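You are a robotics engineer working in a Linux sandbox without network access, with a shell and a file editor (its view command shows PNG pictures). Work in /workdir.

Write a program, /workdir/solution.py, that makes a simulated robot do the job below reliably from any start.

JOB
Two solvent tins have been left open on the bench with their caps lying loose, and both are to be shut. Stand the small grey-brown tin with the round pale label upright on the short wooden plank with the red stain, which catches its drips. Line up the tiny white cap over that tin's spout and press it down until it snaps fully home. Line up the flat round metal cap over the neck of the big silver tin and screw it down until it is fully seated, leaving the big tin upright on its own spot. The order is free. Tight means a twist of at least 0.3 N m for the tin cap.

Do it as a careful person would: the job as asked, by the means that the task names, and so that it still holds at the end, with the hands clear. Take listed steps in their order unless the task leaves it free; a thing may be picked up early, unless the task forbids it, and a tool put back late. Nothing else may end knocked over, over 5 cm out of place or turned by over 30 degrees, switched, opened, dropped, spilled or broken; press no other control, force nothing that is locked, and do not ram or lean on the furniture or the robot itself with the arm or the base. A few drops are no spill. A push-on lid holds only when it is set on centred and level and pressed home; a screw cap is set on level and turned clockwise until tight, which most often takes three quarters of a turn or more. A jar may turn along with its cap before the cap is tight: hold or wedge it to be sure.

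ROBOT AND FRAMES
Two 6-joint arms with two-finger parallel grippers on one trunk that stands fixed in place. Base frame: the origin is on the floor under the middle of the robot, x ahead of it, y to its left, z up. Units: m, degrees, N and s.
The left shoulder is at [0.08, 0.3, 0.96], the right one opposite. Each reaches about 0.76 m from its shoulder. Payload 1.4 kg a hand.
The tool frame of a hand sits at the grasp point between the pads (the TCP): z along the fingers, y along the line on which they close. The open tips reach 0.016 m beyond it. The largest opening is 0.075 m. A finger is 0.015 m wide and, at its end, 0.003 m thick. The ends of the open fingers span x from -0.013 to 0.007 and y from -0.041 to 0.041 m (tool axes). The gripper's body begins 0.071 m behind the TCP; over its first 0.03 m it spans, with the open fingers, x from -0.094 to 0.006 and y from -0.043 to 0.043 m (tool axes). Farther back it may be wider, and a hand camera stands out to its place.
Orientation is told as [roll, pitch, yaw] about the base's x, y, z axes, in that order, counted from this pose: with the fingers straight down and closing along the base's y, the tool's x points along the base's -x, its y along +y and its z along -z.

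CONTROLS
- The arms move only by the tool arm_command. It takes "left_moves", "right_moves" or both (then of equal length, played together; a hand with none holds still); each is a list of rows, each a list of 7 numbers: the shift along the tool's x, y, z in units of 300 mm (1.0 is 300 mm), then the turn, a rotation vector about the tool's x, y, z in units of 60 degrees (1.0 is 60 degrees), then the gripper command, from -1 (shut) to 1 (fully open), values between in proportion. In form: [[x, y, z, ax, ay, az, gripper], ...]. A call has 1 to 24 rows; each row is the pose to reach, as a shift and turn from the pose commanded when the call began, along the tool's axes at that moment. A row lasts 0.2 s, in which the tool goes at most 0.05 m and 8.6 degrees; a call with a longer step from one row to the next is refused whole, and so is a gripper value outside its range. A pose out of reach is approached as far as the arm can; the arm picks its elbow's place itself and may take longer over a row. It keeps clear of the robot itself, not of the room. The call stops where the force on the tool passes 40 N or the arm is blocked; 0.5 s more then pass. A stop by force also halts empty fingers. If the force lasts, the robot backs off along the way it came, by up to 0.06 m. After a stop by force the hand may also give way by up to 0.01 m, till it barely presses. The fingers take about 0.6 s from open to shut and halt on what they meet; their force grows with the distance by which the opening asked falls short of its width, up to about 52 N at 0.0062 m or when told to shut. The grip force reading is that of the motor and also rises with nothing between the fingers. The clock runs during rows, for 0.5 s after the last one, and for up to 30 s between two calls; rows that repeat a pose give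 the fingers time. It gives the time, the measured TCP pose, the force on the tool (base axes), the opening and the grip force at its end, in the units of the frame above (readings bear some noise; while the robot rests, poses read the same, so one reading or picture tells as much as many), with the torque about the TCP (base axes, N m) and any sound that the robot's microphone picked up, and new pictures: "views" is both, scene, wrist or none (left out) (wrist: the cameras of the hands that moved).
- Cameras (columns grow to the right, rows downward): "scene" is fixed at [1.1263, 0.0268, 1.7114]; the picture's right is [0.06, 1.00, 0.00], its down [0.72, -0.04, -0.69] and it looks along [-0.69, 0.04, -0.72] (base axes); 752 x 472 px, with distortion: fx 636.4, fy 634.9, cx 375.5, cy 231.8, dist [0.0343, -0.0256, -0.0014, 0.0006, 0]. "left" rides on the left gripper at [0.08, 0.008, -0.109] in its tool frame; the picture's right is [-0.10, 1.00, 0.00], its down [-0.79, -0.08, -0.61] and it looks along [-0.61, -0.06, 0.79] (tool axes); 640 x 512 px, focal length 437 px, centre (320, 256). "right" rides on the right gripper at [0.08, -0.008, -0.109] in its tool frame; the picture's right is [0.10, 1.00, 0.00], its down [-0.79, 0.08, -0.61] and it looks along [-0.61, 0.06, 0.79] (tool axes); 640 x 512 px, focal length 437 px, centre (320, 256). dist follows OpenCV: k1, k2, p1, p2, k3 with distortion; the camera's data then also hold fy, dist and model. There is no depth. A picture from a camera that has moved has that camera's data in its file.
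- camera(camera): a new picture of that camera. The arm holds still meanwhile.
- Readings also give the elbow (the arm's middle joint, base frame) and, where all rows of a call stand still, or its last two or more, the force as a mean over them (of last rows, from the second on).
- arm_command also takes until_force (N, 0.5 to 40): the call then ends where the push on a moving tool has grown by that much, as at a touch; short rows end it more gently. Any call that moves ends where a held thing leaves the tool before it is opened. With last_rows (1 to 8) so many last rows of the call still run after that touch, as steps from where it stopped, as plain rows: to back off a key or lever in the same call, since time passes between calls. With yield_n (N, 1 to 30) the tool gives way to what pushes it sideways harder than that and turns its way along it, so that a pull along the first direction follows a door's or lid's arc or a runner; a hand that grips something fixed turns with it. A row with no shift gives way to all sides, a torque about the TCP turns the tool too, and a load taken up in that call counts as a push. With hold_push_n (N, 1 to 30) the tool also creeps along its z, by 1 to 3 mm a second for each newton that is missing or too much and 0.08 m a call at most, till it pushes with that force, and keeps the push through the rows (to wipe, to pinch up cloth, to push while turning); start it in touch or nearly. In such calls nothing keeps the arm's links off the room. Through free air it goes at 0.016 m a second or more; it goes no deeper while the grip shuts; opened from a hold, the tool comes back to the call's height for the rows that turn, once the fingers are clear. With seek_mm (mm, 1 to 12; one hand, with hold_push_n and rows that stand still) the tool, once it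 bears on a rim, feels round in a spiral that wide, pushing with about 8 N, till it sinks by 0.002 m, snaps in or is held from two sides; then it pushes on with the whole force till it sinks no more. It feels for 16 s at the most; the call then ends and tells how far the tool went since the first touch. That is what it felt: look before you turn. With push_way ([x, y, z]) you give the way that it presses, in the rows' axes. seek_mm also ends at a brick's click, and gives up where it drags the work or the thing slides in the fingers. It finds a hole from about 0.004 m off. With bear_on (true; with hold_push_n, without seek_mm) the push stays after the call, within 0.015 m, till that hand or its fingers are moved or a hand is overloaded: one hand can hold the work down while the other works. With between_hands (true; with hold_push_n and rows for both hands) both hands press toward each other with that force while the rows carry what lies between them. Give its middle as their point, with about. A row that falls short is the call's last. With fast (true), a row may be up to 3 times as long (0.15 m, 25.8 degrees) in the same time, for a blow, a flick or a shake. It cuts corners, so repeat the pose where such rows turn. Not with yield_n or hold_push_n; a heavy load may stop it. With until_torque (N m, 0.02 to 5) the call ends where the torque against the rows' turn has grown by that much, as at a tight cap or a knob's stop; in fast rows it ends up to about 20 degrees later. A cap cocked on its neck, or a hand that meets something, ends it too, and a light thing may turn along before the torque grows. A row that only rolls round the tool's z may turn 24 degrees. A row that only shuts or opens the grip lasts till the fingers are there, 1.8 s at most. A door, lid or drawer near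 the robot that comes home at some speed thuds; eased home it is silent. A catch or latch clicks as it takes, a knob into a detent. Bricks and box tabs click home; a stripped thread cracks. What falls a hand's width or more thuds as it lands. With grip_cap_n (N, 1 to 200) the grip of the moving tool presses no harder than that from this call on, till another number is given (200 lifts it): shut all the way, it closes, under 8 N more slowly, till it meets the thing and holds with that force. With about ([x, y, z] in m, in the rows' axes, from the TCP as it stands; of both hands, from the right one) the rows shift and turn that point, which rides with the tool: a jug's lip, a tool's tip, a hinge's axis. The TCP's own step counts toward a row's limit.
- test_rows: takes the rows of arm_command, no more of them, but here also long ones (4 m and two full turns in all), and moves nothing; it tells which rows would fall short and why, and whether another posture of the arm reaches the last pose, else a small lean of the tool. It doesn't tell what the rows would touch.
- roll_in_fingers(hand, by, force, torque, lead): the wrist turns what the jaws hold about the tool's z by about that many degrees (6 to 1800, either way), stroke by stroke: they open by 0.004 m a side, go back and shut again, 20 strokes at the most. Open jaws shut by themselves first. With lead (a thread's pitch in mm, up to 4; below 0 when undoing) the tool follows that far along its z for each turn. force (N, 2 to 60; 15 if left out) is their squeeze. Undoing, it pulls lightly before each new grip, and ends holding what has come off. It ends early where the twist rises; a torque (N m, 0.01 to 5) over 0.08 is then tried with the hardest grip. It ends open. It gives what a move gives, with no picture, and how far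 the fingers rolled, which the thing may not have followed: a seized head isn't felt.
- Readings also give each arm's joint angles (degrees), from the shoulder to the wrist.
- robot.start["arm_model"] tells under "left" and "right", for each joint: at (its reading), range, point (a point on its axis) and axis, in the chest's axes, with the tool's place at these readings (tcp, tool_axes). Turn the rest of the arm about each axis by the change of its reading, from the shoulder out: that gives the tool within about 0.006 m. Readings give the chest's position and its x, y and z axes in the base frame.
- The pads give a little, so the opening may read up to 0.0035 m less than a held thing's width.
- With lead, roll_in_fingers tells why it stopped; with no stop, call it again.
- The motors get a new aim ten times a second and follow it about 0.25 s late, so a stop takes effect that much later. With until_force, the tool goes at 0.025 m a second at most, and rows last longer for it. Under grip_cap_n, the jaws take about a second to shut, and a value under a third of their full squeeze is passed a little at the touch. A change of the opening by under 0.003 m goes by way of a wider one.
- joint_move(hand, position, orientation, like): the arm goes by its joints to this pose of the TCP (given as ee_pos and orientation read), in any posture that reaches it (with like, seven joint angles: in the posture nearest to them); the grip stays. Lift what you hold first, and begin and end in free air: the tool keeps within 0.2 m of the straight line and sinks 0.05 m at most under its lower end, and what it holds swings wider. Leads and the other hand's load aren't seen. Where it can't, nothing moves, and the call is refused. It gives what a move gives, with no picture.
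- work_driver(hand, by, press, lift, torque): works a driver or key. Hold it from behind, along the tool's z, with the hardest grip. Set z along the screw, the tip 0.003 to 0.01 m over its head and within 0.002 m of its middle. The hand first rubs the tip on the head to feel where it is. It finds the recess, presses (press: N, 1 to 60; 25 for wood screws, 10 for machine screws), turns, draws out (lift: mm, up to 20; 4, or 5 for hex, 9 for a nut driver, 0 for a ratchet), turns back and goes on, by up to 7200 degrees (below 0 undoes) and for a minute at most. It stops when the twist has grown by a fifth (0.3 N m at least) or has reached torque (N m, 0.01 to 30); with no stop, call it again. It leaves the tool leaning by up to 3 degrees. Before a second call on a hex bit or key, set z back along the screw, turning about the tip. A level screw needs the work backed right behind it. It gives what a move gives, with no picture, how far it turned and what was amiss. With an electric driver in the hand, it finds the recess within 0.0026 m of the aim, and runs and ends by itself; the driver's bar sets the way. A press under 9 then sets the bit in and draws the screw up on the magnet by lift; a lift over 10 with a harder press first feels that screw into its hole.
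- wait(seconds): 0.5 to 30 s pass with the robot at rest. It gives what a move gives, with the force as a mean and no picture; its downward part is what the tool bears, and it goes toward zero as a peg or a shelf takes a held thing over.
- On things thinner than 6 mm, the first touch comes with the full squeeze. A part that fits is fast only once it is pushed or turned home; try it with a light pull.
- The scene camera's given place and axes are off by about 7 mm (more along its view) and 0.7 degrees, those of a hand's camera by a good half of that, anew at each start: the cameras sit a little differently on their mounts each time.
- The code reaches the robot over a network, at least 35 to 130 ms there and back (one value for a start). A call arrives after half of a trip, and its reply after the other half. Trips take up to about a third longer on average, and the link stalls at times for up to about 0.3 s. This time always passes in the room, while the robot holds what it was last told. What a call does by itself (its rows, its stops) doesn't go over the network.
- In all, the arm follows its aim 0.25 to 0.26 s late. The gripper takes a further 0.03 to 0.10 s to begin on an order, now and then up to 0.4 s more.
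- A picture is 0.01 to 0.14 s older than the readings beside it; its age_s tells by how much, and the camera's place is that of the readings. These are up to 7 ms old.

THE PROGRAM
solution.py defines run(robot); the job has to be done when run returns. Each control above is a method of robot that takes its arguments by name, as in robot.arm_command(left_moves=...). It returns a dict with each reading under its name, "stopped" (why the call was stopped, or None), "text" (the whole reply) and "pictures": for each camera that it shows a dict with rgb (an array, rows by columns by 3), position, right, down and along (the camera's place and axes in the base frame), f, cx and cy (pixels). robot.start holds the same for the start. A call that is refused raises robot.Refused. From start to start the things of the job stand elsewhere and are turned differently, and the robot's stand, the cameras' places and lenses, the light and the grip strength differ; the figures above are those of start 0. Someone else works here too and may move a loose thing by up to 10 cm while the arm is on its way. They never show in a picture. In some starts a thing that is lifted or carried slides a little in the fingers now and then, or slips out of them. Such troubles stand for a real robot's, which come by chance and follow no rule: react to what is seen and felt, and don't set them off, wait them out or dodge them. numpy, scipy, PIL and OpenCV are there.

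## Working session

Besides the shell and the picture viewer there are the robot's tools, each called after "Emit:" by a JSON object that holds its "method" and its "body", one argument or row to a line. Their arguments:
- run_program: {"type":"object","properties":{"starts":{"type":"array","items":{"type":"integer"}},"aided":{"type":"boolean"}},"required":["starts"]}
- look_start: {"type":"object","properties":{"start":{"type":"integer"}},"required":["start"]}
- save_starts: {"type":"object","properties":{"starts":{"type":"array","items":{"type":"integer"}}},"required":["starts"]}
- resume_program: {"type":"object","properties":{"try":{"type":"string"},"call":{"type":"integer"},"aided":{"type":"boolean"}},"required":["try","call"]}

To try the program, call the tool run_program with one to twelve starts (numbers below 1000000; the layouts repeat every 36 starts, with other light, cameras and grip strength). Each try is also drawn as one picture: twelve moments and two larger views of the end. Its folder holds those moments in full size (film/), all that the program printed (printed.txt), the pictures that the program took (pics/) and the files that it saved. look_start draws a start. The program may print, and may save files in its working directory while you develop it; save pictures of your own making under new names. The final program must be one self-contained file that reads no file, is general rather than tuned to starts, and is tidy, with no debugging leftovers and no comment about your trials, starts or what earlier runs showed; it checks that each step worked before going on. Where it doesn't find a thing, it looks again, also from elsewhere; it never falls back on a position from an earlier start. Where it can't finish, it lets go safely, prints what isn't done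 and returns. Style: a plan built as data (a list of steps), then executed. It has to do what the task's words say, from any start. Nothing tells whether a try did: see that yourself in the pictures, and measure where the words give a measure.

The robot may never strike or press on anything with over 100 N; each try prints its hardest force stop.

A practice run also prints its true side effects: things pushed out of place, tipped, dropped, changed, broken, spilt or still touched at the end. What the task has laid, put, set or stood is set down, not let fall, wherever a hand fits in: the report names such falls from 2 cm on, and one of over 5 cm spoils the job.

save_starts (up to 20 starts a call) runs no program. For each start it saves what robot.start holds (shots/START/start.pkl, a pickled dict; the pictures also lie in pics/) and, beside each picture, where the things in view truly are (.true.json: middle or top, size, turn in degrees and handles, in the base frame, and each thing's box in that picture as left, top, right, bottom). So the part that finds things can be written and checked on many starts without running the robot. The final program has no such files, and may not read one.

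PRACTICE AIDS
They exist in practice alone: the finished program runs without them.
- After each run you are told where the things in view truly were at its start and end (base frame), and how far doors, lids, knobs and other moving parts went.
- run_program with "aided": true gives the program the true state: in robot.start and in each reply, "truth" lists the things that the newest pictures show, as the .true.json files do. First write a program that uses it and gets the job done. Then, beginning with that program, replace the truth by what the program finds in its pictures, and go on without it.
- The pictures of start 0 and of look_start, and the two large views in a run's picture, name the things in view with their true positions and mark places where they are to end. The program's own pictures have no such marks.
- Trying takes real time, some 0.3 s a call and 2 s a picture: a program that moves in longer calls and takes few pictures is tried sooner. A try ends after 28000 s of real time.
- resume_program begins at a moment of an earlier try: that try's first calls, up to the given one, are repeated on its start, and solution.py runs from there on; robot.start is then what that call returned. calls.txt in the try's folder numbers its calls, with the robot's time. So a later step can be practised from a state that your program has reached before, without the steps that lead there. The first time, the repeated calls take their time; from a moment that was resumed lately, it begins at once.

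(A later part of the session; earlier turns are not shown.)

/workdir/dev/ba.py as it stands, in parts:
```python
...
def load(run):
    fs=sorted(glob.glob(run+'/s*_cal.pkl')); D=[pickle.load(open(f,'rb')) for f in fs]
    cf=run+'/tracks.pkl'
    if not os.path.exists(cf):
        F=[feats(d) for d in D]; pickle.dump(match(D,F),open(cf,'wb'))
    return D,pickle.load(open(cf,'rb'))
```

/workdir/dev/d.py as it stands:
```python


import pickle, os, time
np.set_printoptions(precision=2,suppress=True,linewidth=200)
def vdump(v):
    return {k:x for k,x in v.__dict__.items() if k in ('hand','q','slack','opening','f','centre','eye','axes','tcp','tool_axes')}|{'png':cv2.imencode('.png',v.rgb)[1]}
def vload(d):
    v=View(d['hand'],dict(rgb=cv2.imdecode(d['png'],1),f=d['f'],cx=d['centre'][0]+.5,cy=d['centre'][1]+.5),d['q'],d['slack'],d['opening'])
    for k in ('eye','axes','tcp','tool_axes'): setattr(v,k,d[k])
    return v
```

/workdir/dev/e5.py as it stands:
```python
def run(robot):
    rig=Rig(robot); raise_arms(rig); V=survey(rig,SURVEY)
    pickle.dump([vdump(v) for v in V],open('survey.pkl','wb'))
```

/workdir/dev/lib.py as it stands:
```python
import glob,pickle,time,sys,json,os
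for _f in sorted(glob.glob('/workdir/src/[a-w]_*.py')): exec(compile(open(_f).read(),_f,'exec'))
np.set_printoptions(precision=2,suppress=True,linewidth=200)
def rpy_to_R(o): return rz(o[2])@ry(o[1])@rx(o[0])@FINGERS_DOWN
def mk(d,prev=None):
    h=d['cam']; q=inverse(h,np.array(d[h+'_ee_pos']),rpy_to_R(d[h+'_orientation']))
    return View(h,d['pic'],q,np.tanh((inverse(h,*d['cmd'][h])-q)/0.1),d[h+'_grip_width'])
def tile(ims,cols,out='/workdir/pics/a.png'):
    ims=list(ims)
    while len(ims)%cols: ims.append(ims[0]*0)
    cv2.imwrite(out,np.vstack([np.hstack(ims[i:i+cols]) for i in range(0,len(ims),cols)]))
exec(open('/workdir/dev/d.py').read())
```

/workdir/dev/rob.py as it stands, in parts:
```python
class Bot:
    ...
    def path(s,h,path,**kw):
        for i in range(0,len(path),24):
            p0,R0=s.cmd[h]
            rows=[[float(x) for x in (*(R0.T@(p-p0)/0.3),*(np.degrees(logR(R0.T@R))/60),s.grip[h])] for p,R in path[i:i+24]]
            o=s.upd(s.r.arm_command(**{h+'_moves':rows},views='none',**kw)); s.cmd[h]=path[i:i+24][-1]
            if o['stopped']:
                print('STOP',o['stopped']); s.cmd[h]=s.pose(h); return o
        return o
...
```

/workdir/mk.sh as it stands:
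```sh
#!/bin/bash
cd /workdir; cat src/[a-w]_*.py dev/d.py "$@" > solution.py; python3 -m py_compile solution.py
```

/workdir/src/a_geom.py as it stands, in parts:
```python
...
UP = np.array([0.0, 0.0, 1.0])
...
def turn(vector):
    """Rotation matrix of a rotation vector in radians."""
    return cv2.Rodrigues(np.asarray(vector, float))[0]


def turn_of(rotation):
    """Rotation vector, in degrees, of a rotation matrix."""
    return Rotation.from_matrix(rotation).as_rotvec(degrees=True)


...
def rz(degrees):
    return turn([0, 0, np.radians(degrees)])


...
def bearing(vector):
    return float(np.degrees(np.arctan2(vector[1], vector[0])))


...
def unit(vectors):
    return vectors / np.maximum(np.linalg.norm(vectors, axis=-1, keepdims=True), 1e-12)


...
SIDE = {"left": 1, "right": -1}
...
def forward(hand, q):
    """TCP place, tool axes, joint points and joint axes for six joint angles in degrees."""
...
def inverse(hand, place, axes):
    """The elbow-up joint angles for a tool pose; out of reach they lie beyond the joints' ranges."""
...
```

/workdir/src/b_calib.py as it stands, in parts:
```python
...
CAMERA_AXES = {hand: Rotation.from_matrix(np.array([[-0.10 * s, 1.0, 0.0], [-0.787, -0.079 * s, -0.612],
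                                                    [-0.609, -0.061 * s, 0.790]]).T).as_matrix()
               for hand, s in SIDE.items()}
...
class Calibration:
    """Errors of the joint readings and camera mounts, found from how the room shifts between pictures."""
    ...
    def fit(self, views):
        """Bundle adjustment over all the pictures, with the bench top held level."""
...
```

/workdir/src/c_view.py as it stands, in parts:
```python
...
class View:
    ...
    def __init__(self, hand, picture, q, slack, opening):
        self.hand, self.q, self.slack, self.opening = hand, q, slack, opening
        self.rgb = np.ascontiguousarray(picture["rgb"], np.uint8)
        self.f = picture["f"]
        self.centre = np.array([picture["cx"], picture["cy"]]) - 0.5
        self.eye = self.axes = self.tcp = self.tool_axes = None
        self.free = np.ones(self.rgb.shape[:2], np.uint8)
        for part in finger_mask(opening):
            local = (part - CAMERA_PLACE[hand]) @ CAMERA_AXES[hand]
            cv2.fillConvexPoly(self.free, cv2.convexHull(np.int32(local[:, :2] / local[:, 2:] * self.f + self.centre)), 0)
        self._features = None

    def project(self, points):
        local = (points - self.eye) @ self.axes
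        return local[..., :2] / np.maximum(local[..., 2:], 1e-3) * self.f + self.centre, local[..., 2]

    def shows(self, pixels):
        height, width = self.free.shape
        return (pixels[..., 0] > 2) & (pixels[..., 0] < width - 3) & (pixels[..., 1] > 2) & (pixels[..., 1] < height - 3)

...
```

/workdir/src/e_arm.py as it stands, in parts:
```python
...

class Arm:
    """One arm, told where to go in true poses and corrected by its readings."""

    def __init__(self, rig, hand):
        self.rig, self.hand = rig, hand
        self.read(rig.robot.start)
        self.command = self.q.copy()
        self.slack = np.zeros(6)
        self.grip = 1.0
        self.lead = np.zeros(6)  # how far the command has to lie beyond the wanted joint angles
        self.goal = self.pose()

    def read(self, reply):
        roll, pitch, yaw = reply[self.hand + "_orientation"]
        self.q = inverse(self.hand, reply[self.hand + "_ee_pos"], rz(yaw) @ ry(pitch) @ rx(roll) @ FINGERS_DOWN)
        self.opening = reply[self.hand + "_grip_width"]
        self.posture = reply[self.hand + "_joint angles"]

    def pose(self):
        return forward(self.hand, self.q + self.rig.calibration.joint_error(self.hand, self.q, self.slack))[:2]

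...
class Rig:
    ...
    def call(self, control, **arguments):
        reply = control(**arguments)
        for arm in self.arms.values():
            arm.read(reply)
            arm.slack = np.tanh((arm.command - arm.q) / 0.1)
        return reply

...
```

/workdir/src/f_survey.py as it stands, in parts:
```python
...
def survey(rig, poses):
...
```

Emit:
{"method": "run_program", "body": {
  "starts": [0,26,9],
  "aided": true
}}

```text
start 0: the program crashed; ended at 9 s after 6 calls; force stops 0; side effects: none; picture: runs/009_start0/film.png
truly, at the start (base frame, m): naphtha tin middle [0.62, 0.08, 0.962], turned -90.0 degrees; finish test plank middle [0.666, 0.246, 0.91], turned -102.0 degrees; thinner tin middle [0.64, -0.12, 0.993], turned -90.0 degrees; spout cap middle [0.57, 0.15, 0.908], turned -90.0 degrees; tin cap middle [0.58, -0.02, 0.906], turned -90.0 degrees; nine volt battery middle [0.81, 0.235, 0.924], turned -90.0 degrees; spare pickup middle [0.83, 0.3, 0.908], turned -82.0 degrees; grimy bridge cover middle [0.825, 0.4, 0.908], turned -78.0 degrees
truly, at the end (base frame, m): naphtha tin middle [0.62, 0.08, 0.962], turned -90.0 degrees; finish test plank middle [0.666, 0.246, 0.91], turned -102.0 degrees; thinner tin middle [0.64, -0.12, 0.993], turned -90.0 degrees; spout cap middle [0.57, 0.15, 0.908], turned -90.0 degrees; tin cap middle [0.58, -0.02, 0.906], turned -90.0 degrees
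Traceback (most recent call last):
  File "solution.py", line 529, in run
    rig=Rig(robot); raise_arms(rig); V=survey(rig,SURVEY)
                                       ~~~~~~^^^^^^^^^^^^
  File "solution.py", line 516, in survey
    views += [arm.look() for arm in rig.arms.values()]
              ~~~~~~~~^^
  File "solution.py", line 445, in look
    picture = self.rig.call(self.rig.robot.camera, camera=self.hand)["pictures"][self.hand]
              ~~~~~~~~~~~~~^^^^^^^^^^^^^^^^^^^^^^^^^^^^^^^^^^^^^^^^^
  File "solution.py", line 470, in call
    arm.read(reply)
    ~~~~~~~~^^^^^^^
  File "solution.py", line 376, in read
    roll, pitch, yaw = reply[self.hand + "_orientation"]
                       ~~~~~^^^^^^^^^^^^^^^^^^^^^^^^^^^^
KeyError: 'left_orientation'

start 26: the program crashed; ended at 8 s after 6 calls; force stops 0; side effects: none; picture: runs/009_start26/film.png
truly, at the start (base frame, m): naphtha tin middle [0.52, 0.03, 0.962], turned -90.0 degrees; finish test plank middle [0.498, 0.31, 0.91], turned -110.0 degrees; thinner tin middle [0.54, -0.17, 0.993], turned -90.0 degrees; spout cap middle [0.47, 0.1, 0.908], turned -90.0 degrees; tin cap middle [0.48, -0.07, 0.906], turned -90.0 degrees; nine volt battery middle [0.71, 0.185, 0.924], turned -90.0 degrees; grimy bridge cover middle [0.725, 0.35, 0.908], turned -78.0 degrees; spare pickup middle [0.73, 0.25, 0.908], turned -82.0 degrees; solder spool middle [0.72, -0.18, 0.917], turned -150.0 degrees
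truly, at the end (base frame, m): naphtha tin middle [0.52, 0.03, 0.962], turned -90.0 degrees; finish test plank middle [0.498, 0.31, 0.91], turned -110.0 degrees; thinner tin middle [0.54, -0.17, 0.993], turned -90.0 degrees; spout cap middle [0.47, 0.1, 0.908], turned -90.0 degrees; tin cap middle [0.48, -0.07, 0.906], turned -90.0 degrees; grimy bridge cover middle [0.725, 0.35, 0.908], turned -78.0 degrees; nine volt battery middle [0.71, 0.185, 0.924], turned -90.0 degrees; spare pickup middle [0.73, 0.25, 0.908], turned -82.0 degrees; solder spool middle [0.72, -0.18, 0.917], turned -150.0 degrees; iron cord middle [0.755, -0.379, 0.906]
Traceback (most recent call last):
  File "solution.py", line 529, in run
    rig=Rig(robot); raise_arms(rig); V=survey(rig,SURVEY)
                                       ~~~~~~^^^^^^^^^^^^
  File "solution.py", line 516, in survey
    views += [arm.look() for arm in rig.arms.values()]
              ~~~~~~~~^^
  File "solution.py", line 445, in look
    picture = self.rig.call(self.rig.robot.camera, camera=self.hand)["pictures"][self.hand]
              ~~~~~~~~~~~~~^^^^^^^^^^^^^^^^^^^^^^^^^^^^^^^^^^^^^^^^^
  File "solution.py", line 470, in call
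    arm.read(reply)
    ~~~~~~~~^^^^^^^
  File "solution.py", line 376, in read
    roll, pitch, yaw = reply[self.hand + "_orientation"]
                       ~~~~~^^^^^^^^^^^^^^^^^^^^^^^^^^^^
KeyError: 'left_orientation'

start 9: the program crashed; ended at 8 s after 6 calls; force stops 0; side effects: none; picture: runs/009_start9/film.png
truly, at the start (base frame, m): naphtha tin middle [0.67, 0.08, 0.962], turned -90.0 degrees; finish test plank middle [0.747, 0.302, 0.91], turned -121.0 degrees; thinner tin middle [0.69, -0.12, 0.993], turned -90.0 degrees; spout cap middle [0.62, 0.15, 0.908], turned -90.0 degrees; tin cap middle [0.63, -0.02, 0.906], turned -90.0 degrees
truly, at the end (base frame, m): naphtha tin middle [0.67, 0.08, 0.962], turned -90.0 degrees; finish test plank middle [0.747, 0.302, 0.91], turned -121.0 degrees; thinner tin middle [0.69, -0.12, 0.993], turned -90.0 degrees; spout cap middle [0.62, 0.15, 0.908], turned -90.0 degrees; tin cap middle [0.63, -0.02, 0.906], turned -90.0 degrees
Traceback (most recent call last):
  File "solution.py", line 529, in run
    rig=Rig(robot); raise_arms(rig); V=survey(rig,SURVEY)
                                       ~~~~~~^^^^^^^^^^^^
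  File "solution.py", line 516, in survey
    views += [arm.look() for arm in rig.arms.values()]
              ~~~~~~~~^^
  File "solution.py", line 445, in look
    picture = self.rig.call(self.rig.robot.camera, camera=self.hand)["pictures"][self.hand]
              ~~~~~~~~~~~~~^^^^^^^^^^^^^^^^^^^^^^^^^^^^^^^^^^^^^^^^^
  File "solution.py", line 470, in call
    arm.read(reply)
    ~~~~~~~~^^^^^^^
  File "solution.py", line 376, in read
    roll, pitch, yaw = reply[self.hand + "_orientation"]
                       ~~~~~^^^^^^^^^^^^^^^^^^^^^^^^^^^^
KeyError: 'left_orientation'
```

```bash
cd /workdir; cat > dev/t10.py <<'E'
exec(open('/workdir/dev/lib.py').read())
np.set_printoptions(precision=4)
for run in ('runs/005_start0','runs/005_start26'):
  for h in SIDE:
    P=[];A=[]
    for f in sorted(glob.glob(run+f'/s*_{h}_cal.pkl')):
        d=pickle.load(open(f,'rb')); p=d['pic']; R=rpy_to_R(d[h+'_orientation'])
        P.append((np.array(p['position'])-d[h+'_ee_pos'])@R); A.append(turn_of(R.T@np.array([p['right'],p['down'],p['along']]).T@CAMERA_AXES[h].T))
    print(h,np.mean(P,0)*1000,np.std(P,0)*1000,np.mean(A,0),np.std(A,0))
print({k:v for k,v in p.items() if k!='rgb'})
E
python3 dev/t10.py; cat runs/009_start0/calls.txt | cut -c1-200
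```

```text
left [  80.3307    7.4493 -109.3544] [0.3582 0.25   0.3225] [ 0.1116  0.0243 -0.1293] [0.074  0.0673 0.082 ]
right [  80.609    -8.0474 -109.2614] [0.2077 0.3263 0.2251] [0.1141 0.0421 0.1092] [0.0472 0.0576 0.0404]
left [  79.9367    7.324  -108.9886] [0.3877 0.2497 0.2299] [ 0.0663 -0.0068 -0.1904] [0.0529 0.07   0.0354]
right [  80.6294   -8.1337 -108.8743] [0.2953 0.2275 0.2373] [0.0313 0.05   0.0604] [0.0592 0.0481 0.0586]
{'position': array([ 0.1776, -0.2406,  1.0733]), 'right': array([-0.2738,  0.9563,  0.1033]), 'down': array([ 0.137 , -0.0675,  0.9883]), 'along': array([ 0.952 ,  0.2848, -0.1124]), 'f': 437.3, 'cx': 320.0, 'cy': 256.0, 'age_s': 0.049}
1 1.9 s arm_command
2 3.1 s joint_move
3 4.8 s arm_command
4 6.1 s joint_move
5 8.3 s arm_command
6 8.4 s camera
```

```bash
cd /workdir; python3 - <<'E'
s=open('src/e_arm.py').read()
s=s.replace('''        self.goal = self.pose()

    def read(''','''        self.goal = self.pose()
        place, axes = forward(hand, self.q)[:2]
        eye, eye_axes = told_camera(rig.robot.start["pictures"][hand])
        self.told_mount = (place - eye) @ eye_axes, eye_axes.T @ axes

    def read(''')
s=s.replace('''        picture = self.rig.call(self.rig.robot.camera, camera=self.hand)["pictures"][self.hand]
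''','''        picture = self.rig.robot.camera(camera=self.hand)["pictures"][self.hand]
        eye, eye_axes = told_camera(picture)
        self.q = inverse(self.hand, eye + eye_axes @ self.told_mount[0], eye_axes @ self.told_mount[1])
''')
s=s.replace('''class Arm:''','''def told_camera(picture):
    axes = np.array([picture["right"], picture["down"], picture["along"]]).T
    return np.array(picture["position"]), Rotation.from_matrix(axes).as_matrix()


class Arm:''')
open('src/e_arm.py','w').write(s)
E
./mk.sh dev/e5.py; python3 -c "
import pickle;d=pickle.load(open('shots/0/start.pkl','rb'));print(d.keys(),d['pictures'].keys())"
```

```text
dict_keys(['stopped', 'text', 't', 'left_ee_pos', 'left_orientation', 'left_contact_force', 'left_wrist_torque', 'left_grip_width', 'left_grip_force', 'left_joint angles', 'left_elbow', 'right_ee_pos', 'right_orientation', 'right_contact_force', 'right_wrist_torque', 'right_grip_width', 'right_grip_force', 'right_joint angles', 'right_elbow', 'chest position', 'chest axes', 'pictures', 'arm_model']) dict_keys(['scene', 'right', 'left'])
```

Emit:
{"method": "run_program", "body": {
  "starts": [0],
  "aided": true
}}

```text
start 0: the program ran to its end; ended at 36 s after 32 calls; force stops 0; side effects: none; picture: runs/010_start0/film.png
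truly, at the start (base frame, m): naphtha tin middle [0.62, 0.08, 0.962], turned -90.0 degrees; finish test plank middle [0.666, 0.246, 0.91], turned -102.0 degrees; thinner tin middle [0.64, -0.12, 0.993], turned -90.0 degrees; spout cap middle [0.57, 0.15, 0.908], turned -90.0 degrees; tin cap middle [0.58, -0.02, 0.906], turned -90.0 degrees; nine volt battery middle [0.81, 0.235, 0.924], turned -90.0 degrees; spare pickup middle [0.83, 0.3, 0.908], turned -82.0 degrees; grimy bridge cover middle [0.825, 0.4, 0.908], turned -78.0 degrees
truly, at the end (base frame, m): naphtha tin middle [0.62, 0.08, 0.962], turned -90.0 degrees; finish test plank middle [0.666, 0.246, 0.91], turned -102.0 degrees; thinner tin middle [0.64, -0.12, 0.993], turned -90.0 degrees; spout cap middle [0.57, 0.15, 0.908], turned -90.0 degrees
```

```bash
cd /workdir; cat > dev/t11.py <<'E'
exec(open('/workdir/dev/lib.py').read())
V=[vload(d) for d in pickle.load(open(sys.argv[1]+'/survey.pkl','rb'))]
tile([cv2.resize(v.rgb[::-1,::-1,::-1],None,fx=.5,fy=.5,interpolation=cv2.INTER_AREA) for v in V],6)
c=Calibration(); t=time.time(); print(c.fit(V),time.time()-t,c.bench,len(c.landmarks)); print(c.errors['left'],c.errors['right'],sep='\n')
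E
python3 dev/t11.py runs/010_start0; python3 dev/t8.py | tail -12 | head -6
```

```text
True 21.0619478225708 0.8973900256504577 1854
[-1.16 -0.25 -0.22 -2.73 -0.64  0.29 -2.2   2.9  -0.56 -0.14  0.43 -0.06]
[-1.28  0.03 -0.45  0.98 -0.21  0.34 -1.99  0.4   3.49  0.4  -0.08 -0.  ]
True 16 7.436422824859619 8.769301176071167 0.8956590042366234 1235
[-1.   -0.17 -0.1  -2.78 -0.67  0.22 -2.04  3.42 -1.75 -0.14  0.45 -0.07]
[-1.28 -0.16  0.02  0.73 -0.21  0.28 -2.24  0.5   3.41  0.26  0.   -0.  ]
True 15 2.0461859703063965 8.403128385543823 0.8968174233527465 662
[-1.09 -0.46  0.02 -2.65 -0.71  0.04 -2.99  3.78 -1.27 -0.25  0.35 -0.09]
[-1.27 -0.13 -0.37  1.1  -0.27  0.11 -3.39  1.3   2.29  0.24  0.01 -0.02]
```

Emit:
{"method": "run_program", "body": {
  "starts": [26,9,31,12,41,77,118,159,200,241,282],
  "aided": true
}}

```text
start 26: the program ran to its end; ended at 33 s after 32 calls; force stops 0; side effects: none; picture: runs/011_start26/film.png
truly, at the start (base frame, m): naphtha tin middle [0.52, 0.03, 0.962], turned -90.0 degrees; finish test plank middle [0.498, 0.31, 0.91], turned -110.0 degrees; thinner tin middle [0.54, -0.17, 0.993], turned -90.0 degrees; spout cap middle [0.47, 0.1, 0.908], turned -90.0 degrees; tin cap middle [0.48, -0.07, 0.906], turned -90.0 degrees; nine volt battery middle [0.71, 0.185, 0.924], turned -90.0 degrees; grimy bridge cover middle [0.725, 0.35, 0.908], turned -78.0 degrees; spare pickup middle [0.73, 0.25, 0.908], turned -82.0 degrees; solder spool middle [0.72, -0.18, 0.917], turned -150.0 degrees
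truly, at the end (base frame, m): naphtha tin middle [0.52, 0.03, 0.962], turned -90.0 degrees; finish test plank middle [0.498, 0.31, 0.91], turned -110.0 degrees; thinner tin middle [0.54, -0.17, 0.993], turned -90.0 degrees; tin cap middle [0.48, -0.07, 0.906], turned -90.0 degrees

start 9: the program ran to its end; ended at 34 s after 32 calls; force stops 0; side effects: none; picture: runs/011_start9/film.png
truly, at the start (base frame, m): naphtha tin middle [0.67, 0.08, 0.962], turned -90.0 degrees; finish test plank middle [0.747, 0.302, 0.91], turned -121.0 degrees; thinner tin middle [0.69, -0.12, 0.993], turned -90.0 degrees; spout cap middle [0.62, 0.15, 0.908], turned -90.0 degrees; tin cap middle [0.63, -0.02, 0.906], turned -90.0 degrees
truly, at the end (base frame, m): naphtha tin middle [0.67, 0.08, 0.962], turned -90.0 degrees; finish test plank middle [0.747, 0.302, 0.91], turned -121.0 degrees; thinner tin middle [0.69, -0.12, 0.993], turned -90.0 degrees; spout cap middle [0.62, 0.15, 0.908], turned -90.0 degrees

start 31: the program ran to its end; ended at 33 s after 32 calls; force stops 0; side effects: none; picture: runs/011_start31/film.png
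truly, at the start (base frame, m): naphtha tin middle [0.67, -0.02, 0.962], turned -90.0 degrees; finish test plank middle [0.598, 0.214, 0.91], turned -107.0 degrees; thinner tin middle [0.69, -0.22, 0.993], turned -90.0 degrees; tin cap middle [0.63, -0.12, 0.906], turned -90.0 degrees; spout cap middle [0.62, 0.05, 0.908], turned -90.0 degrees
truly, at the end (base frame, m): naphtha tin middle [0.67, -0.02, 0.962], turned -90.0 degrees; finish test plank middle [0.598, 0.214, 0.91], turned -107.0 degrees; thinner tin middle [0.69, -0.22, 0.993], turned -90.0 degrees; tin cap middle [0.63, -0.12, 0.906], turned -90.0 degrees

start 12: the program ran to its end; ended at 35 s after 32 calls; force stops 0; side effects: none; picture: runs/011_start12/film.png
truly, at the start (base frame, m): naphtha tin middle [0.52, -0.07, 0.962], turned -90.0 degrees; finish test plank middle [0.553, 0.228, 0.91], turned -61.0 degrees; thinner tin middle [0.54, -0.27, 0.993], turned -90.0 degrees; tin cap middle [0.48, -0.17, 0.906], turned -90.0 degrees; spout cap middle [0.47, 0.0, 0.908], turned -90.0 degrees; solder spool middle [0.72, -0.28, 0.917], turned -150.0 degrees; wiring block middle [0.73, -0.185, 0.916], turned -90.0 degrees
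truly, at the end (base frame, m): naphtha tin middle [0.52, -0.07, 0.962], turned -90.0 degrees; finish test plank middle [0.553, 0.228, 0.91], turned -61.0 degrees; thinner tin middle [0.54, -0.27, 0.993], turned -90.0 degrees; tin cap middle [0.48, -0.17, 0.906], turned -90.0 degrees; spout cap middle [0.47, 0.0, 0.908], turned -90.0 degrees

start 41: the program ran to its end; ended at 35 s after 32 calls; force stops 0; side effects: none; picture: runs/011_start41/film.png
truly, at the start (base frame, m): naphtha tin middle [0.57, 0.08, 0.962], turned -90.0 degrees; finish test plank middle [0.534, 0.273, 0.91], turned 154.0 degrees; thinner tin middle [0.59, -0.12, 0.993], turned -90.0 degrees; spout cap middle [0.52, 0.15, 0.908], turned -90.0 degrees; tin cap middle [0.53, -0.02, 0.906], turned -90.0 degrees; nine volt battery middle [0.76, 0.235, 0.924], turned -90.0 degrees; spare pickup middle [0.78, 0.3, 0.908], turned -82.0 degrees; grimy bridge cover middle [0.775, 0.4, 0.908], turned -78.0 degrees; solder spool middle [0.77, -0.13, 0.917], turned -150.0 degrees; nine volt battery middle [0.82, 0.235, 0.924], turned -80.0 degrees; red probe lead middle [0.803, 0.145, 0.903]
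truly, at the end (base frame, m): naphtha tin middle [0.57, 0.08, 0.962], turned -90.0 degrees; finish test plank middle [0.534, 0.273, 0.91], turned 154.0 degrees; thinner tin middle [0.59, -0.12, 0.993], turned -90.0 degrees; spout cap middle [0.52, 0.15, 0.908], turned -90.0 degrees; tin cap middle [0.53, -0.02, 0.906], turned -90.0 degrees

start 77: the program ran to its end; ended at 34 s after 32 calls; force stops 0; side effects: none; picture: runs/011_start77/film.png
truly, at the start (base frame, m): naphtha tin middle [0.57, 0.08, 0.962], turned -90.0 degrees; finish test plank middle [0.534, 0.273, 0.91], turned 154.0 degrees; thinner tin middle [0.59, -0.12, 0.993], turned -90.0 degrees; spout cap middle [0.52, 0.15, 0.908], turned -90.0 degrees; tin cap middle [0.53, -0.02, 0.906], turned -90.0 degrees; nine volt battery middle [0.76, 0.235, 0.924], turned -90.0 degrees; spare pickup middle [0.78, 0.3, 0.908], turned -82.0 degrees; grimy bridge cover middle [0.775, 0.4, 0.908], turned -78.0 degrees; iron cord middle [0.805, -0.329, 0.906]; solder spool middle [0.77, -0.13, 0.917], turned -150.0 degrees; nine volt battery middle [0.82, 0.235, 0.924], turned -80.0 degrees; red probe lead middle [0.803, 0.145, 0.903]
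truly, at the end (base frame, m): naphtha tin middle [0.57, 0.08, 0.962], turned -90.0 degrees; finish test plank middle [0.534, 0.273, 0.91], turned 154.0 degrees; thinner tin middle [0.59, -0.12, 0.993], turned -90.0 degrees; spout cap middle [0.52, 0.15, 0.908], turned -90.0 degrees; tin cap middle [0.53, -0.02, 0.906], turned -90.0 degrees

start 118: the program ran to its end; ended at 37 s after 32 calls; force stops 0; side effects: none; picture: runs/011_start118/film.png
truly, at the start (base frame, m): naphtha tin middle [0.62, -0.02, 0.962], turned -90.0 degrees; finish test plank middle [0.579, 0.276, 0.91], turned -104.0 degrees; thinner tin middle [0.64, -0.22, 0.993], turned -90.0 degrees; tin cap middle [0.58, -0.12, 0.906], turned -90.0 degrees; spout cap middle [0.57, 0.05, 0.908], turned -90.0 degrees; grimy bridge cover middle [0.825, 0.3, 0.908], turned -78.0 degrees; solder spool middle [0.82, -0.23, 0.917], turned -150.0 degrees; spare pickup middle [0.83, 0.2, 0.908], turned -82.0 degrees; nine volt battery middle [0.81, 0.135, 0.924], turned -90.0 degrees
truly, at the end (base frame, m): naphtha tin middle [0.62, -0.02, 0.962], turned -90.0 degrees; finish test plank middle [0.579, 0.276, 0.91], turned -104.0 degrees; thinner tin middle [0.64, -0.22, 0.993], turned -90.0 degrees; tin cap middle [0.58, -0.12, 0.906], turned -90.0 degrees; spout cap middle [0.57, 0.05, 0.908], turned -90.0 degrees

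start 159: the program ran to its end; ended at 36 s after 32 calls; force stops 0; side effects: none; picture: runs/011_start159/film.png
truly, at the start (base frame, m): naphtha tin middle [0.62, 0.08, 0.962], turned -90.0 degrees; finish test plank middle [0.662, 0.373, 0.91], turned 50.0 degrees; thinner tin middle [0.64, -0.12, 0.993], turned -90.0 degrees; spout cap middle [0.57, 0.15, 0.908], turned -90.0 degrees; tin cap middle [0.58, -0.02, 0.906], turned -90.0 degrees; nine volt battery middle [0.81, 0.235, 0.924], turned -90.0 degrees; spare pickup middle [0.83, 0.3, 0.908], turned -82.0 degrees; grimy bridge cover middle [0.825, 0.4, 0.908], turned -78.0 degrees
truly, at the end (base frame, m): naphtha tin middle [0.62, 0.08, 0.962], turned -90.0 degrees; finish test plank middle [0.662, 0.373, 0.91], turned 50.0 degrees; thinner tin middle [0.64, -0.12, 0.993], turned -90.0 degrees; spout cap middle [0.57, 0.15, 0.908], turned -90.0 degrees

start 200: the program ran to its end; ended at 37 s after 32 calls; force stops 0; side effects: none; picture: runs/011_start200/film.png
truly, at the start (base frame, m): naphtha tin middle [0.57, 0.08, 0.962], turned -90.0 degrees; finish test plank middle [0.557, 0.281, 0.91], turned 176.0 degrees; thinner tin middle [0.59, -0.12, 0.993], turned -90.0 degrees; spout cap middle [0.52, 0.15, 0.908], turned -90.0 degrees; tin cap middle [0.53, -0.02, 0.906], turned -90.0 degrees; nine volt battery middle [0.76, 0.235, 0.924], turned -90.0 degrees; spare pickup middle [0.78, 0.3, 0.908], turned -82.0 degrees; grimy bridge cover middle [0.775, 0.4, 0.908], turned -78.0 degrees; iron cord middle [0.805, -0.329, 0.906]; solder spool middle [0.77, -0.13, 0.917], turned -150.0 degrees; nine volt battery middle [0.82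, 0.235, 0.924], turned -80.0 degrees; red probe lead middle [0.803, 0.145, 0.903]
truly, at the end (base frame, m): naphtha tin middle [0.57, 0.08, 0.962], turned -90.0 degrees; finish test plank middle [0.557, 0.281, 0.91], turned 176.0 degrees; thinner tin middle [0.59, -0.12, 0.993], turned -90.0 degrees; spout cap middle [0.52, 0.15, 0.908], turned -90.0 degrees; tin cap middle [0.53, -0.02, 0.906], turned -90.0 degrees

start 241: the program ran to its end; ended at 34 s after 32 calls; force stops 0; side effects: none; picture: runs/011_start241/film.png
truly, at the start (base frame, m): naphtha tin middle [0.62, 0.03, 0.962], turned -90.0 degrees; finish test plank middle [0.611, 0.226, 0.91], turned -89.0 degrees; thinner tin middle [0.64, -0.17, 0.993], turned -90.0 degrees; spout cap middle [0.57, 0.1, 0.908], turned -90.0 degrees; tin cap middle [0.58, -0.07, 0.906], turned -90.0 degrees; nine volt battery middle [0.81, 0.185, 0.924], turned -90.0 degrees; grimy bridge cover middle [0.825, 0.35, 0.908], turned -78.0 degrees; spare pickup middle [0.83, 0.25, 0.908], turned -82.0 degrees; solder spool middle [0.82, -0.18, 0.917], turned -150.0 degrees
truly, at the end (base frame, m): naphtha tin middle [0.62, 0.03, 0.962], turned -90.0 degrees; finish test plank middle [0.611, 0.226, 0.91], turned -89.0 degrees; thinner tin middle [0.64, -0.17, 0.993], turned -90.0 degrees; spout cap middle [0.57, 0.1, 0.908], turned -90.0 degrees; tin cap middle [0.58, -0.07, 0.906], turned -90.0 degrees

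start 282: the program ran to its end; ended at 35 s after 32 calls; force stops 0; side effects: none; picture: runs/011_start282/film.png
truly, at the start (base frame, m): naphtha tin middle [0.57, -0.02, 0.962], turned -90.0 degrees; finish test plank middle [0.546, 0.213, 0.91], turned 148.0 degrees; thinner tin middle [0.59, -0.22, 0.993], turned -90.0 degrees; tin cap middle [0.53, -0.12, 0.906], turned -90.0 degrees; spout cap middle [0.52, 0.05, 0.908], turned -90.0 degrees; grimy bridge cover middle [0.775, 0.3, 0.908], turned -78.0 degrees; spare pickup middle [0.78, 0.2, 0.908], turned -82.0 degrees; nine volt battery middle [0.76, 0.135, 0.924], turned -90.0 degrees; parts dish middle [0.8, 0.45, 0.921], turned -90.0 degrees
truly, at the end (base frame, m): naphtha tin middle [0.57, -0.02, 0.962], turned -90.0 degrees; finish test plank middle [0.546, 0.213, 0.91], turned 148.0 degrees; thinner tin middle [0.59, -0.22, 0.993], turned -90.0 degrees; tin cap middle [0.53, -0.12, 0.906], turned -90.0 degrees; spout cap middle [0.52, 0.05, 0.908], turned -90.0 degrees
```

```bash
cd /workdir
cat > dev/calall.py <<'E'
exec(open('/workdir/dev/lib.py').read())
for f in sorted(glob.glob('/workdir/runs/*/survey.pkl')):
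    o=f.replace('survey.pkl','cal.pkl')
    if os.path.exists(o) and len(sys.argv)<2: continue
    V=[vload(d) for d in pickle.load(open(f,'rb'))]
    c=Calibration(); t=time.time(); ok=c.fit(V); print(f[14:-11],ok,round(time.time()-t),round(c.bench,4),len(c.landmarks),c.errors['left'],c.errors['right'],flush=True)
    pickle.dump(([vdump(v) for v in V],c.__dict__),open(o,'wb'))
E
cat >> dev/lib.py <<'E'
def loadrun(run):
    D,cd=pickle.load(open(run+'/cal.pkl','rb')); c=Calibration(); c.__dict__.update(cd); n=int(run.split('start')[-1])%36; T={}
    for f in glob.glob(f'/workdir/shots/{n}/pics/*.true.json'):
        for t in json.load(open(f))['things']: T[t['name']]=t
    return [vload(d) for d in D],c,T
E
OMP_NUM_THREADS=1 python3 dev/calall.py
```

```text
010_start0 True 20 0.8974 1854 [-1.16 -0.25 -0.22 -2.73 -0.64  0.29 -2.2   2.9  -0.56 -0.14  0.43 -0.06] [-1.28  0.03 -0.45  0.98 -0.21  0.34 -1.99  0.4   3.49  0.4  -0.08 -0.  ]
011_start118 True 13 0.8916 2420 [-3.25  0.12  0.25 -2.95  2.28 -1.83 -0.45  1.75 -3.32  0.1   0.14 -0.06] [-3.26  1.02  0.03  4.62  1.69 -1.89 -0.42  2.16  3.98 -0.43 -0.65 -0.07]
011_start12 True 17 0.8973 1508 [ 0.14 -0.36 -0.21 -3.81  0.87 -0.55 -4.28 -1.99  3.97  0.07  0.    0.03] [ 0.09  0.16 -0.42 -4.57  0.88  4.54 -4.33 -3.98  5.02 -0.17 -0.34  0.16]
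011_start159 True 13 0.8928 2217 [-0.9   0.14  0.39  1.34  2.38  4.21  4.85  2.59  1.64 -0.1   0.43  0.01] [ 0.37  0.46 -0.01  1.77 -1.09  2.83  1.19  1.12  0.32 -0.01 -0.2   0.01]
011_start200 True 15 0.8924 1364 [ 0.95  0.64 -0.22  0.11 -1.03 -2.68 -1.91  4.38 -0.88 -0.09 -0.38 -0.14] [ 1.02  0.25  0.04 -1.98 -0.59 -4.82  2.2  -0.73 -5.96 -0.09 -0.08 -0.06]
011_start241 True 12 0.8978 2003 [ 3.31  0.33 -0.26  1.76 -2.59 -1.17 -5.18 -1.08  3.3  -0.21 -0.68 -0.  ] [ 2.53 -0.14 -0.54 -5.03 -0.53  2.54 -2.88 -2.84  0.65 -0.09  0.11  0.1 ]
011_start26 True 15 0.8924 1071 [-0.39  0.13  0.08 -1.06  0.55  2.49 -0.64 -1.32  1.85  0.19  0.02  0.06] [ 0.27 -0.06  0.44 -1.99 -1.15  3.12 -4.94  0.06  3.94 -0.02 -0.02  0.05]
011_start282 True 10 0.8986 1907 [-1.13  0.5  -0.51  2.95  1.16 -3.86 -1.84  0.16 -5.69  0.01 -0.55 -0.06] [-1.13  0.67 -0.2   6.03  1.27  0.59  0.36  0.71  0.63  0.06 -0.21 -0.01]
011_start31 True 9 0.8931 2937 [ 0.62 -0.05  0.3   0.76 -1.33 -0.58 -0.74 -0.33  4.09 -0.19  0.12 -0.  ] [ 0.42  0.67 -0.54  0.23 -0.61  2.2   2.7  -1.95  2.47  0.14  0.19  0.07]
011_start41 True 14 0.9002 1610 [ 0.19 -0.4   0.34  2.58 -0.35  0.45  0.17 -1.69  1.18  0.13 -0.26  0.04] [ 0.43 -0.27  0.02  2.32 -0.32  1.61 -0.5  -0.21 -4.99 -0.53 -0.07  0.03]
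011_start77 True 16 0.8999 1366 [ 0.14 -0.34  0.32  2.53 -0.41  0.54 -7.3   0.49  9.47 -0.05  0.48 -0.01] [ 0.25 -0.21 -0.14  2.4  -0.34  1.5   1.99  1.07 -2.56  0.28 -0.18 -0.  ]
011_start9 True 18 0.8945 2365 [ 1.11  0.44 -0.06  3.85 -0.51  0.69  4.81  4.28 -1.58 -0.27 -0.42 -0.08] [ 1.44  0.36 -0.57  1.   -0.96 -1.61 -0.2   5.42 -3.4   0.04 -0.55 -0.14]
```

View /workdir/pics/a.png

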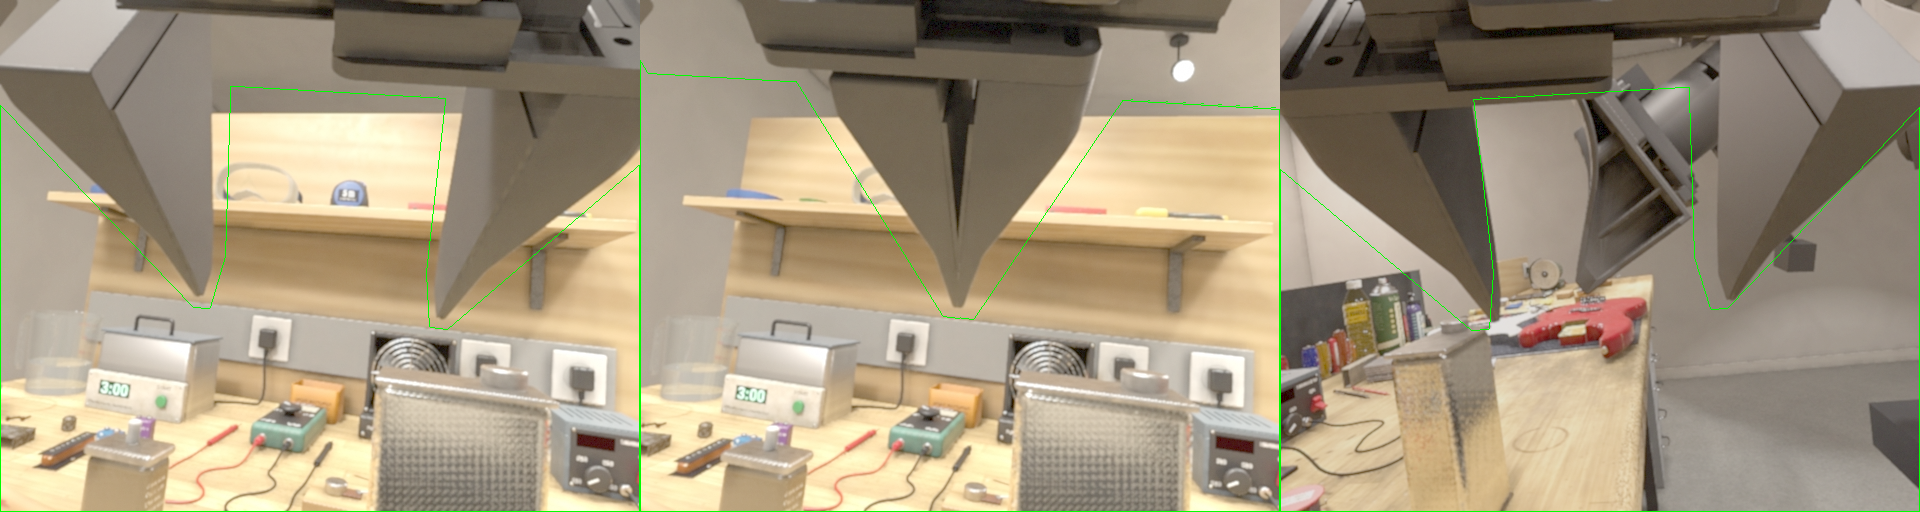

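```bash
cd /workdir; cat > src/d_shapes.py <<'E'


# ---------------------------------------------------------------- shapes

class Box:
    def __init__(self, length, width, bottom, top):
        self.middle = np.array([0, 0, (bottom + top) / 2])
        self.half = np.array([length, width, top - bottom]) / 2

    def depth(self, points):
        """How far points lie inside."""
        return (self.half - np.abs(points - self.middle)).min(-1)

    def edges(self, eye):
        points, tangents = [], []
        for along in np.eye(3):
            count = int(np.clip(self.half @ along / 0.004, 0, 12))
            run = np.linspace(-0.85, 0.85, count)[:, None] * along
            for a, b in ((1, 1), (1, -1), (-1, 1), (-1, -1)):
                points.append(self.middle + self.half * (run + a * np.roll(along, 1) + b * np.roll(along, 2)))
                tangents.append(np.tile(along, (count, 1)))
        return np.vstack(points), np.vstack(tangents)


class Round:
    def __init__(self, diameter, bottom, top, offset=0.0):
        self.middle = np.array([offset, 0, (bottom + top) / 2])
        self.radius, self.half_height = diameter / 2, (top - bottom) / 2

    def depth(self, points):
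        local = points - self.middle
        return np.minimum(self.radius - np.hypot(local[..., 0], local[..., 1]), self.half_height - np.abs(local[..., 2]))

    def edges(self, eye):
        to_eye = eye - self.middle
        graze = np.arccos(self.radius / np.hypot(*to_eye[:2]))
        angles = np.radians(bearing(to_eye)) + np.r_[np.tile(np.arange(0.5, 20) * np.pi / 10, 2), np.repeat([-graze, graze], 6)]
        heights = np.r_[np.repeat([-1, 1], 20), np.tile(np.linspace(-0.7, 0.7, 6), 2)]
        points = np.c_[self.radius * np.cos(angles), self.radius * np.sin(angles), self.half_height * heights]
        tangents = np.c_[-np.sin(angles), np.cos(angles), 0 * angles]
        tangents[40:] = UP
        return self.middle + points, tangents


class Thing:
    """Solid parts, placed by the middle of their foot and three axes."""

    def __init__(self, name, parts, place=np.zeros(3), axes=np.eye(3)):
        self.name, self.parts, self.place, self.axes = name, parts, np.array(place, float), axes

    def at(self, place, axes=None):
        return Thing(self.name, self.parts, place, self.axes if axes is None else axes)

    def point(self, local):
        return self.place + np.asarray(local) @ self.axes.T

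    def depth(self, points):
        local = (points - self.place) @ self.axes
        return np.max([part.depth(local) for part in self.parts], axis=0)

    def hides(self, points, eye, steps=0.0007 * 2.0 ** np.arange(8)):
        return (self.depth(points[:, None] + unit(eye - points)[:, None] * steps[:, None]) > 0.0001).any(1)

    def outline(self, eye):
        """Points and directions of the edges that can be seen from a place."""
        edges = [part.edges((eye - self.place) @ self.axes) for part in self.parts]
        points = self.point(np.vstack([points for points, _ in edges]))
        seen = ~self.hides(points, eye)
        return points[seen], np.vstack([tangents for _, tangents in edges])[seen] @ self.axes.T


def edge_table(view, points, tangents, reach):
    """For edge points in clear view: the points, their shift in pixels for a metre of movement,
    and how much the picture looks like an edge at each pixel across them."""
    pixels, depth = view.project(points)
    clear = view.clear(pixels) & (depth > 0.05)
    points, pixels, depth = points[clear], pixels[clear], depth[clear]
    if not len(points):
        return points, points, np.zeros((0, 2 * reach + 1))
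    along = unit(view.project(points + 0.001 * tangents[clear])[0] - pixels)
    across = along[:, ::-1] * [1, -1]
    grid = np.float32(pixels[:, None] + across[:, None] * np.arange(-reach, reach + 1)[:, None])
    slope = cv2.remap(view.slopes(), grid, None, cv2.INTER_LINEAR).reshape(len(points), -1, 2, 3)
    square = [(np.einsum("nk,nmkc->nmc", way, slope) ** 2).sum(-1) for way in (across, along)]
    rate = np.c_[across * view.f, -((pixels - view.centre) * across).sum(1)] / depth[:, None] @ view.axes.T
    return points, rate, np.sqrt(np.maximum(square[0] - 2 * square[1], 0))


def fit_pose(thing, views, freedom, reaches=(6, 4, 2, 2), spread=None):
    """Move a thing so that its outline lies on the edges in the pictures.
    `freedom` has a row for each way it may move: a shift, then a turn about its foot."""
    freedom = np.asarray(freedom, float)
    gone = np.zeros(len(freedom))
    prior = np.diag(np.broadcast_to(0.02 if spread is None else spread, len(freedom)) ** -2.0)
    for reach in reaches:
        rates, tables = [], []
        for view in views:
            points, rate, table = edge_table(view, *thing.outline(view.eye), reach + 1)
            rates.append(np.c_[rate, np.cross(points - thing.place, rate)] @ freedom.T)
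            tables.append(table)
        rate, table = np.vstack(rates), np.vstack(tables)
        before, middle, after = table[:, :-2], table[:, 1:-1], table[:, 2:]
        offsets = np.arange(-reach, reach + 1) + np.clip((after - before) / (2 * (2 * middle - before - after) + 1e-6), -1, 1)
        strength = (middle >= before) * (middle > after) * middle ** 2 / (middle ** 2 + 12 ** 2)
        change = np.zeros(len(freedom))
        for width in np.geomspace(reach, reach / 2.5, 6):
            miss = offsets - (rate @ change)[:, None]
            weight = strength * np.exp(-0.5 * (miss / width) ** 2)
            weight /= weight.sum(1, keepdims=True) + 0.3
            normal = (rate * weight.sum(1)[:, None]).T @ rate + prior
            change = np.linalg.solve(normal, rate.T @ (weight * offsets).sum(1) - prior @ gone)
        gone += change
        move = change @ freedom
        thing = thing.at(thing.place + move[:3], turn(move[3:]) @ thing.axes)
    thing.support = float(weight.sum() / max(len(weight), 20))
    return thing
E
cat >> src/c_view.py <<'E'

    def clear(self, pixels):
        """Whether pixels lie in the picture and beside the own fingers."""
        inside = self.shows(pixels)
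        columns, rows = np.int32(pixels * inside[..., None]).T
        return inside & (self.free[rows, columns].T > 0)

    def slopes(self):
        """Change of each colour per pixel, to the right and downward."""
        if self._slopes is None:
            smooth = cv2.GaussianBlur(np.float32(self.rgb), (0, 0), 0.6)
            self._slopes = np.dstack([cv2.Scharr(smooth, -1, dx, 1 - dx) / 32 for dx in (1, 0)])
        return self._slopes
E
sed -i 's/        self._features = None/        self._features = self._slopes = None/' src/c_view.py
cat >> dev/lib.py <<'E'
def crop(v,things,centre,size,out=240,gamma=1.0,dots=True):
    c,d=v.project(np.asarray(centre,float))
    if d<0.05 or not v.shows(c): return None
    sc=out/(size*v.f/d); up=v.project(np.asarray(centre)+[0,0,.01])[0]-c; up/=np.linalg.norm(up); A=sc*np.array([[-up[1],up[0]],[-up[0],-up[1]]])
    M=np.c_[A,out/2-A@c]; im=cv2.warpAffine(np.uint8(255*(v.rgb[:,:,::-1]/255)**gamma),M,(out,out),flags=cv2.INTER_CUBIC)
    for th in things if dots else []:
        p=v.project(th.outline(v.eye)[0])[0]
        for x,ok in zip(p@A.T+M[:,2],v.clear(p)): cv2.circle(im,np.int32(x*8),8,(0,255,0) if ok else (0,0,255),-1,cv2.LINE_AA,3)
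    return im
E
cat > dev/t12.py <<'E'
exec(open('/workdir/dev/lib.py').read())
V,c,T=loadrun('runs/011_start26')
SH={'thinner tin':[Box(.092,.05,0.003,.173),Box(.096,.054,0,.003),Box(.096,.054,.173,.176),Round(.026,.176,.186,.03)],'naphtha tin':[Box(.044,.027,0,.109),Box(.048,.031,.109,.112),Round(.008,.112,.125)],'tin cap':[Round(.031,0,.012)],'spout cap':[Round(.013,0,.016)],'finish test plank':[Box(.16,.07,0,.02)]}
ims=[]
for n,parts in SH.items():
    t=T[n]; th=Thing(n,parts,[*t['centre'][:2],c.bench],rz(t['yaw'])); t0=time.time()
    th=fit_pose(th,V,np.eye(6)[[0,1,2] if 'cap' in n else [0,1,2,5]]*[1,1,1,1,1,10],(12,8,5,3,2,2)); print(n,(th.place-[*t['centre'][:2],c.bench])*1000,bearing(th.axes[:,0])-t['yaw'],th.support,time.time()-t0)
    mid=th.place+[0,0,t['size'][2]/2]; S=sorted(V,key=lambda v:np.linalg.norm(v.eye-mid)+(not v.clear(v.project(mid)[0][None])[0]))[:6]
    ims+=[crop(v,[th],mid,max(t['size'])*1.3+.01,300) for v in S]
tile([i if i is not None else np.zeros((300,300,3),np.uint8) for i in ims],6)
E
python3 dev/t12.py
```

```text
thinner tin [ 6.37 -0.28  0.25] 1.0304178677785814 0.43647034108611843 11.380999565124512
naphtha tin [ 5.57 -0.64  0.67] 0.16299930512482774 0.46158676860435344 2.461613893508911
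tin cap [ 4.57 -1.2   0.85] 0.0 0.6731983545283372 0.11108899116516113
spout cap [ 4.56 -0.71  1.27] 0.0 0.641390424083122 0.11590099334716797
finish test plank [ 4.96 -0.65  0.85] 0.04176132669448407 0.5575445330679604 2.240147829055786
```

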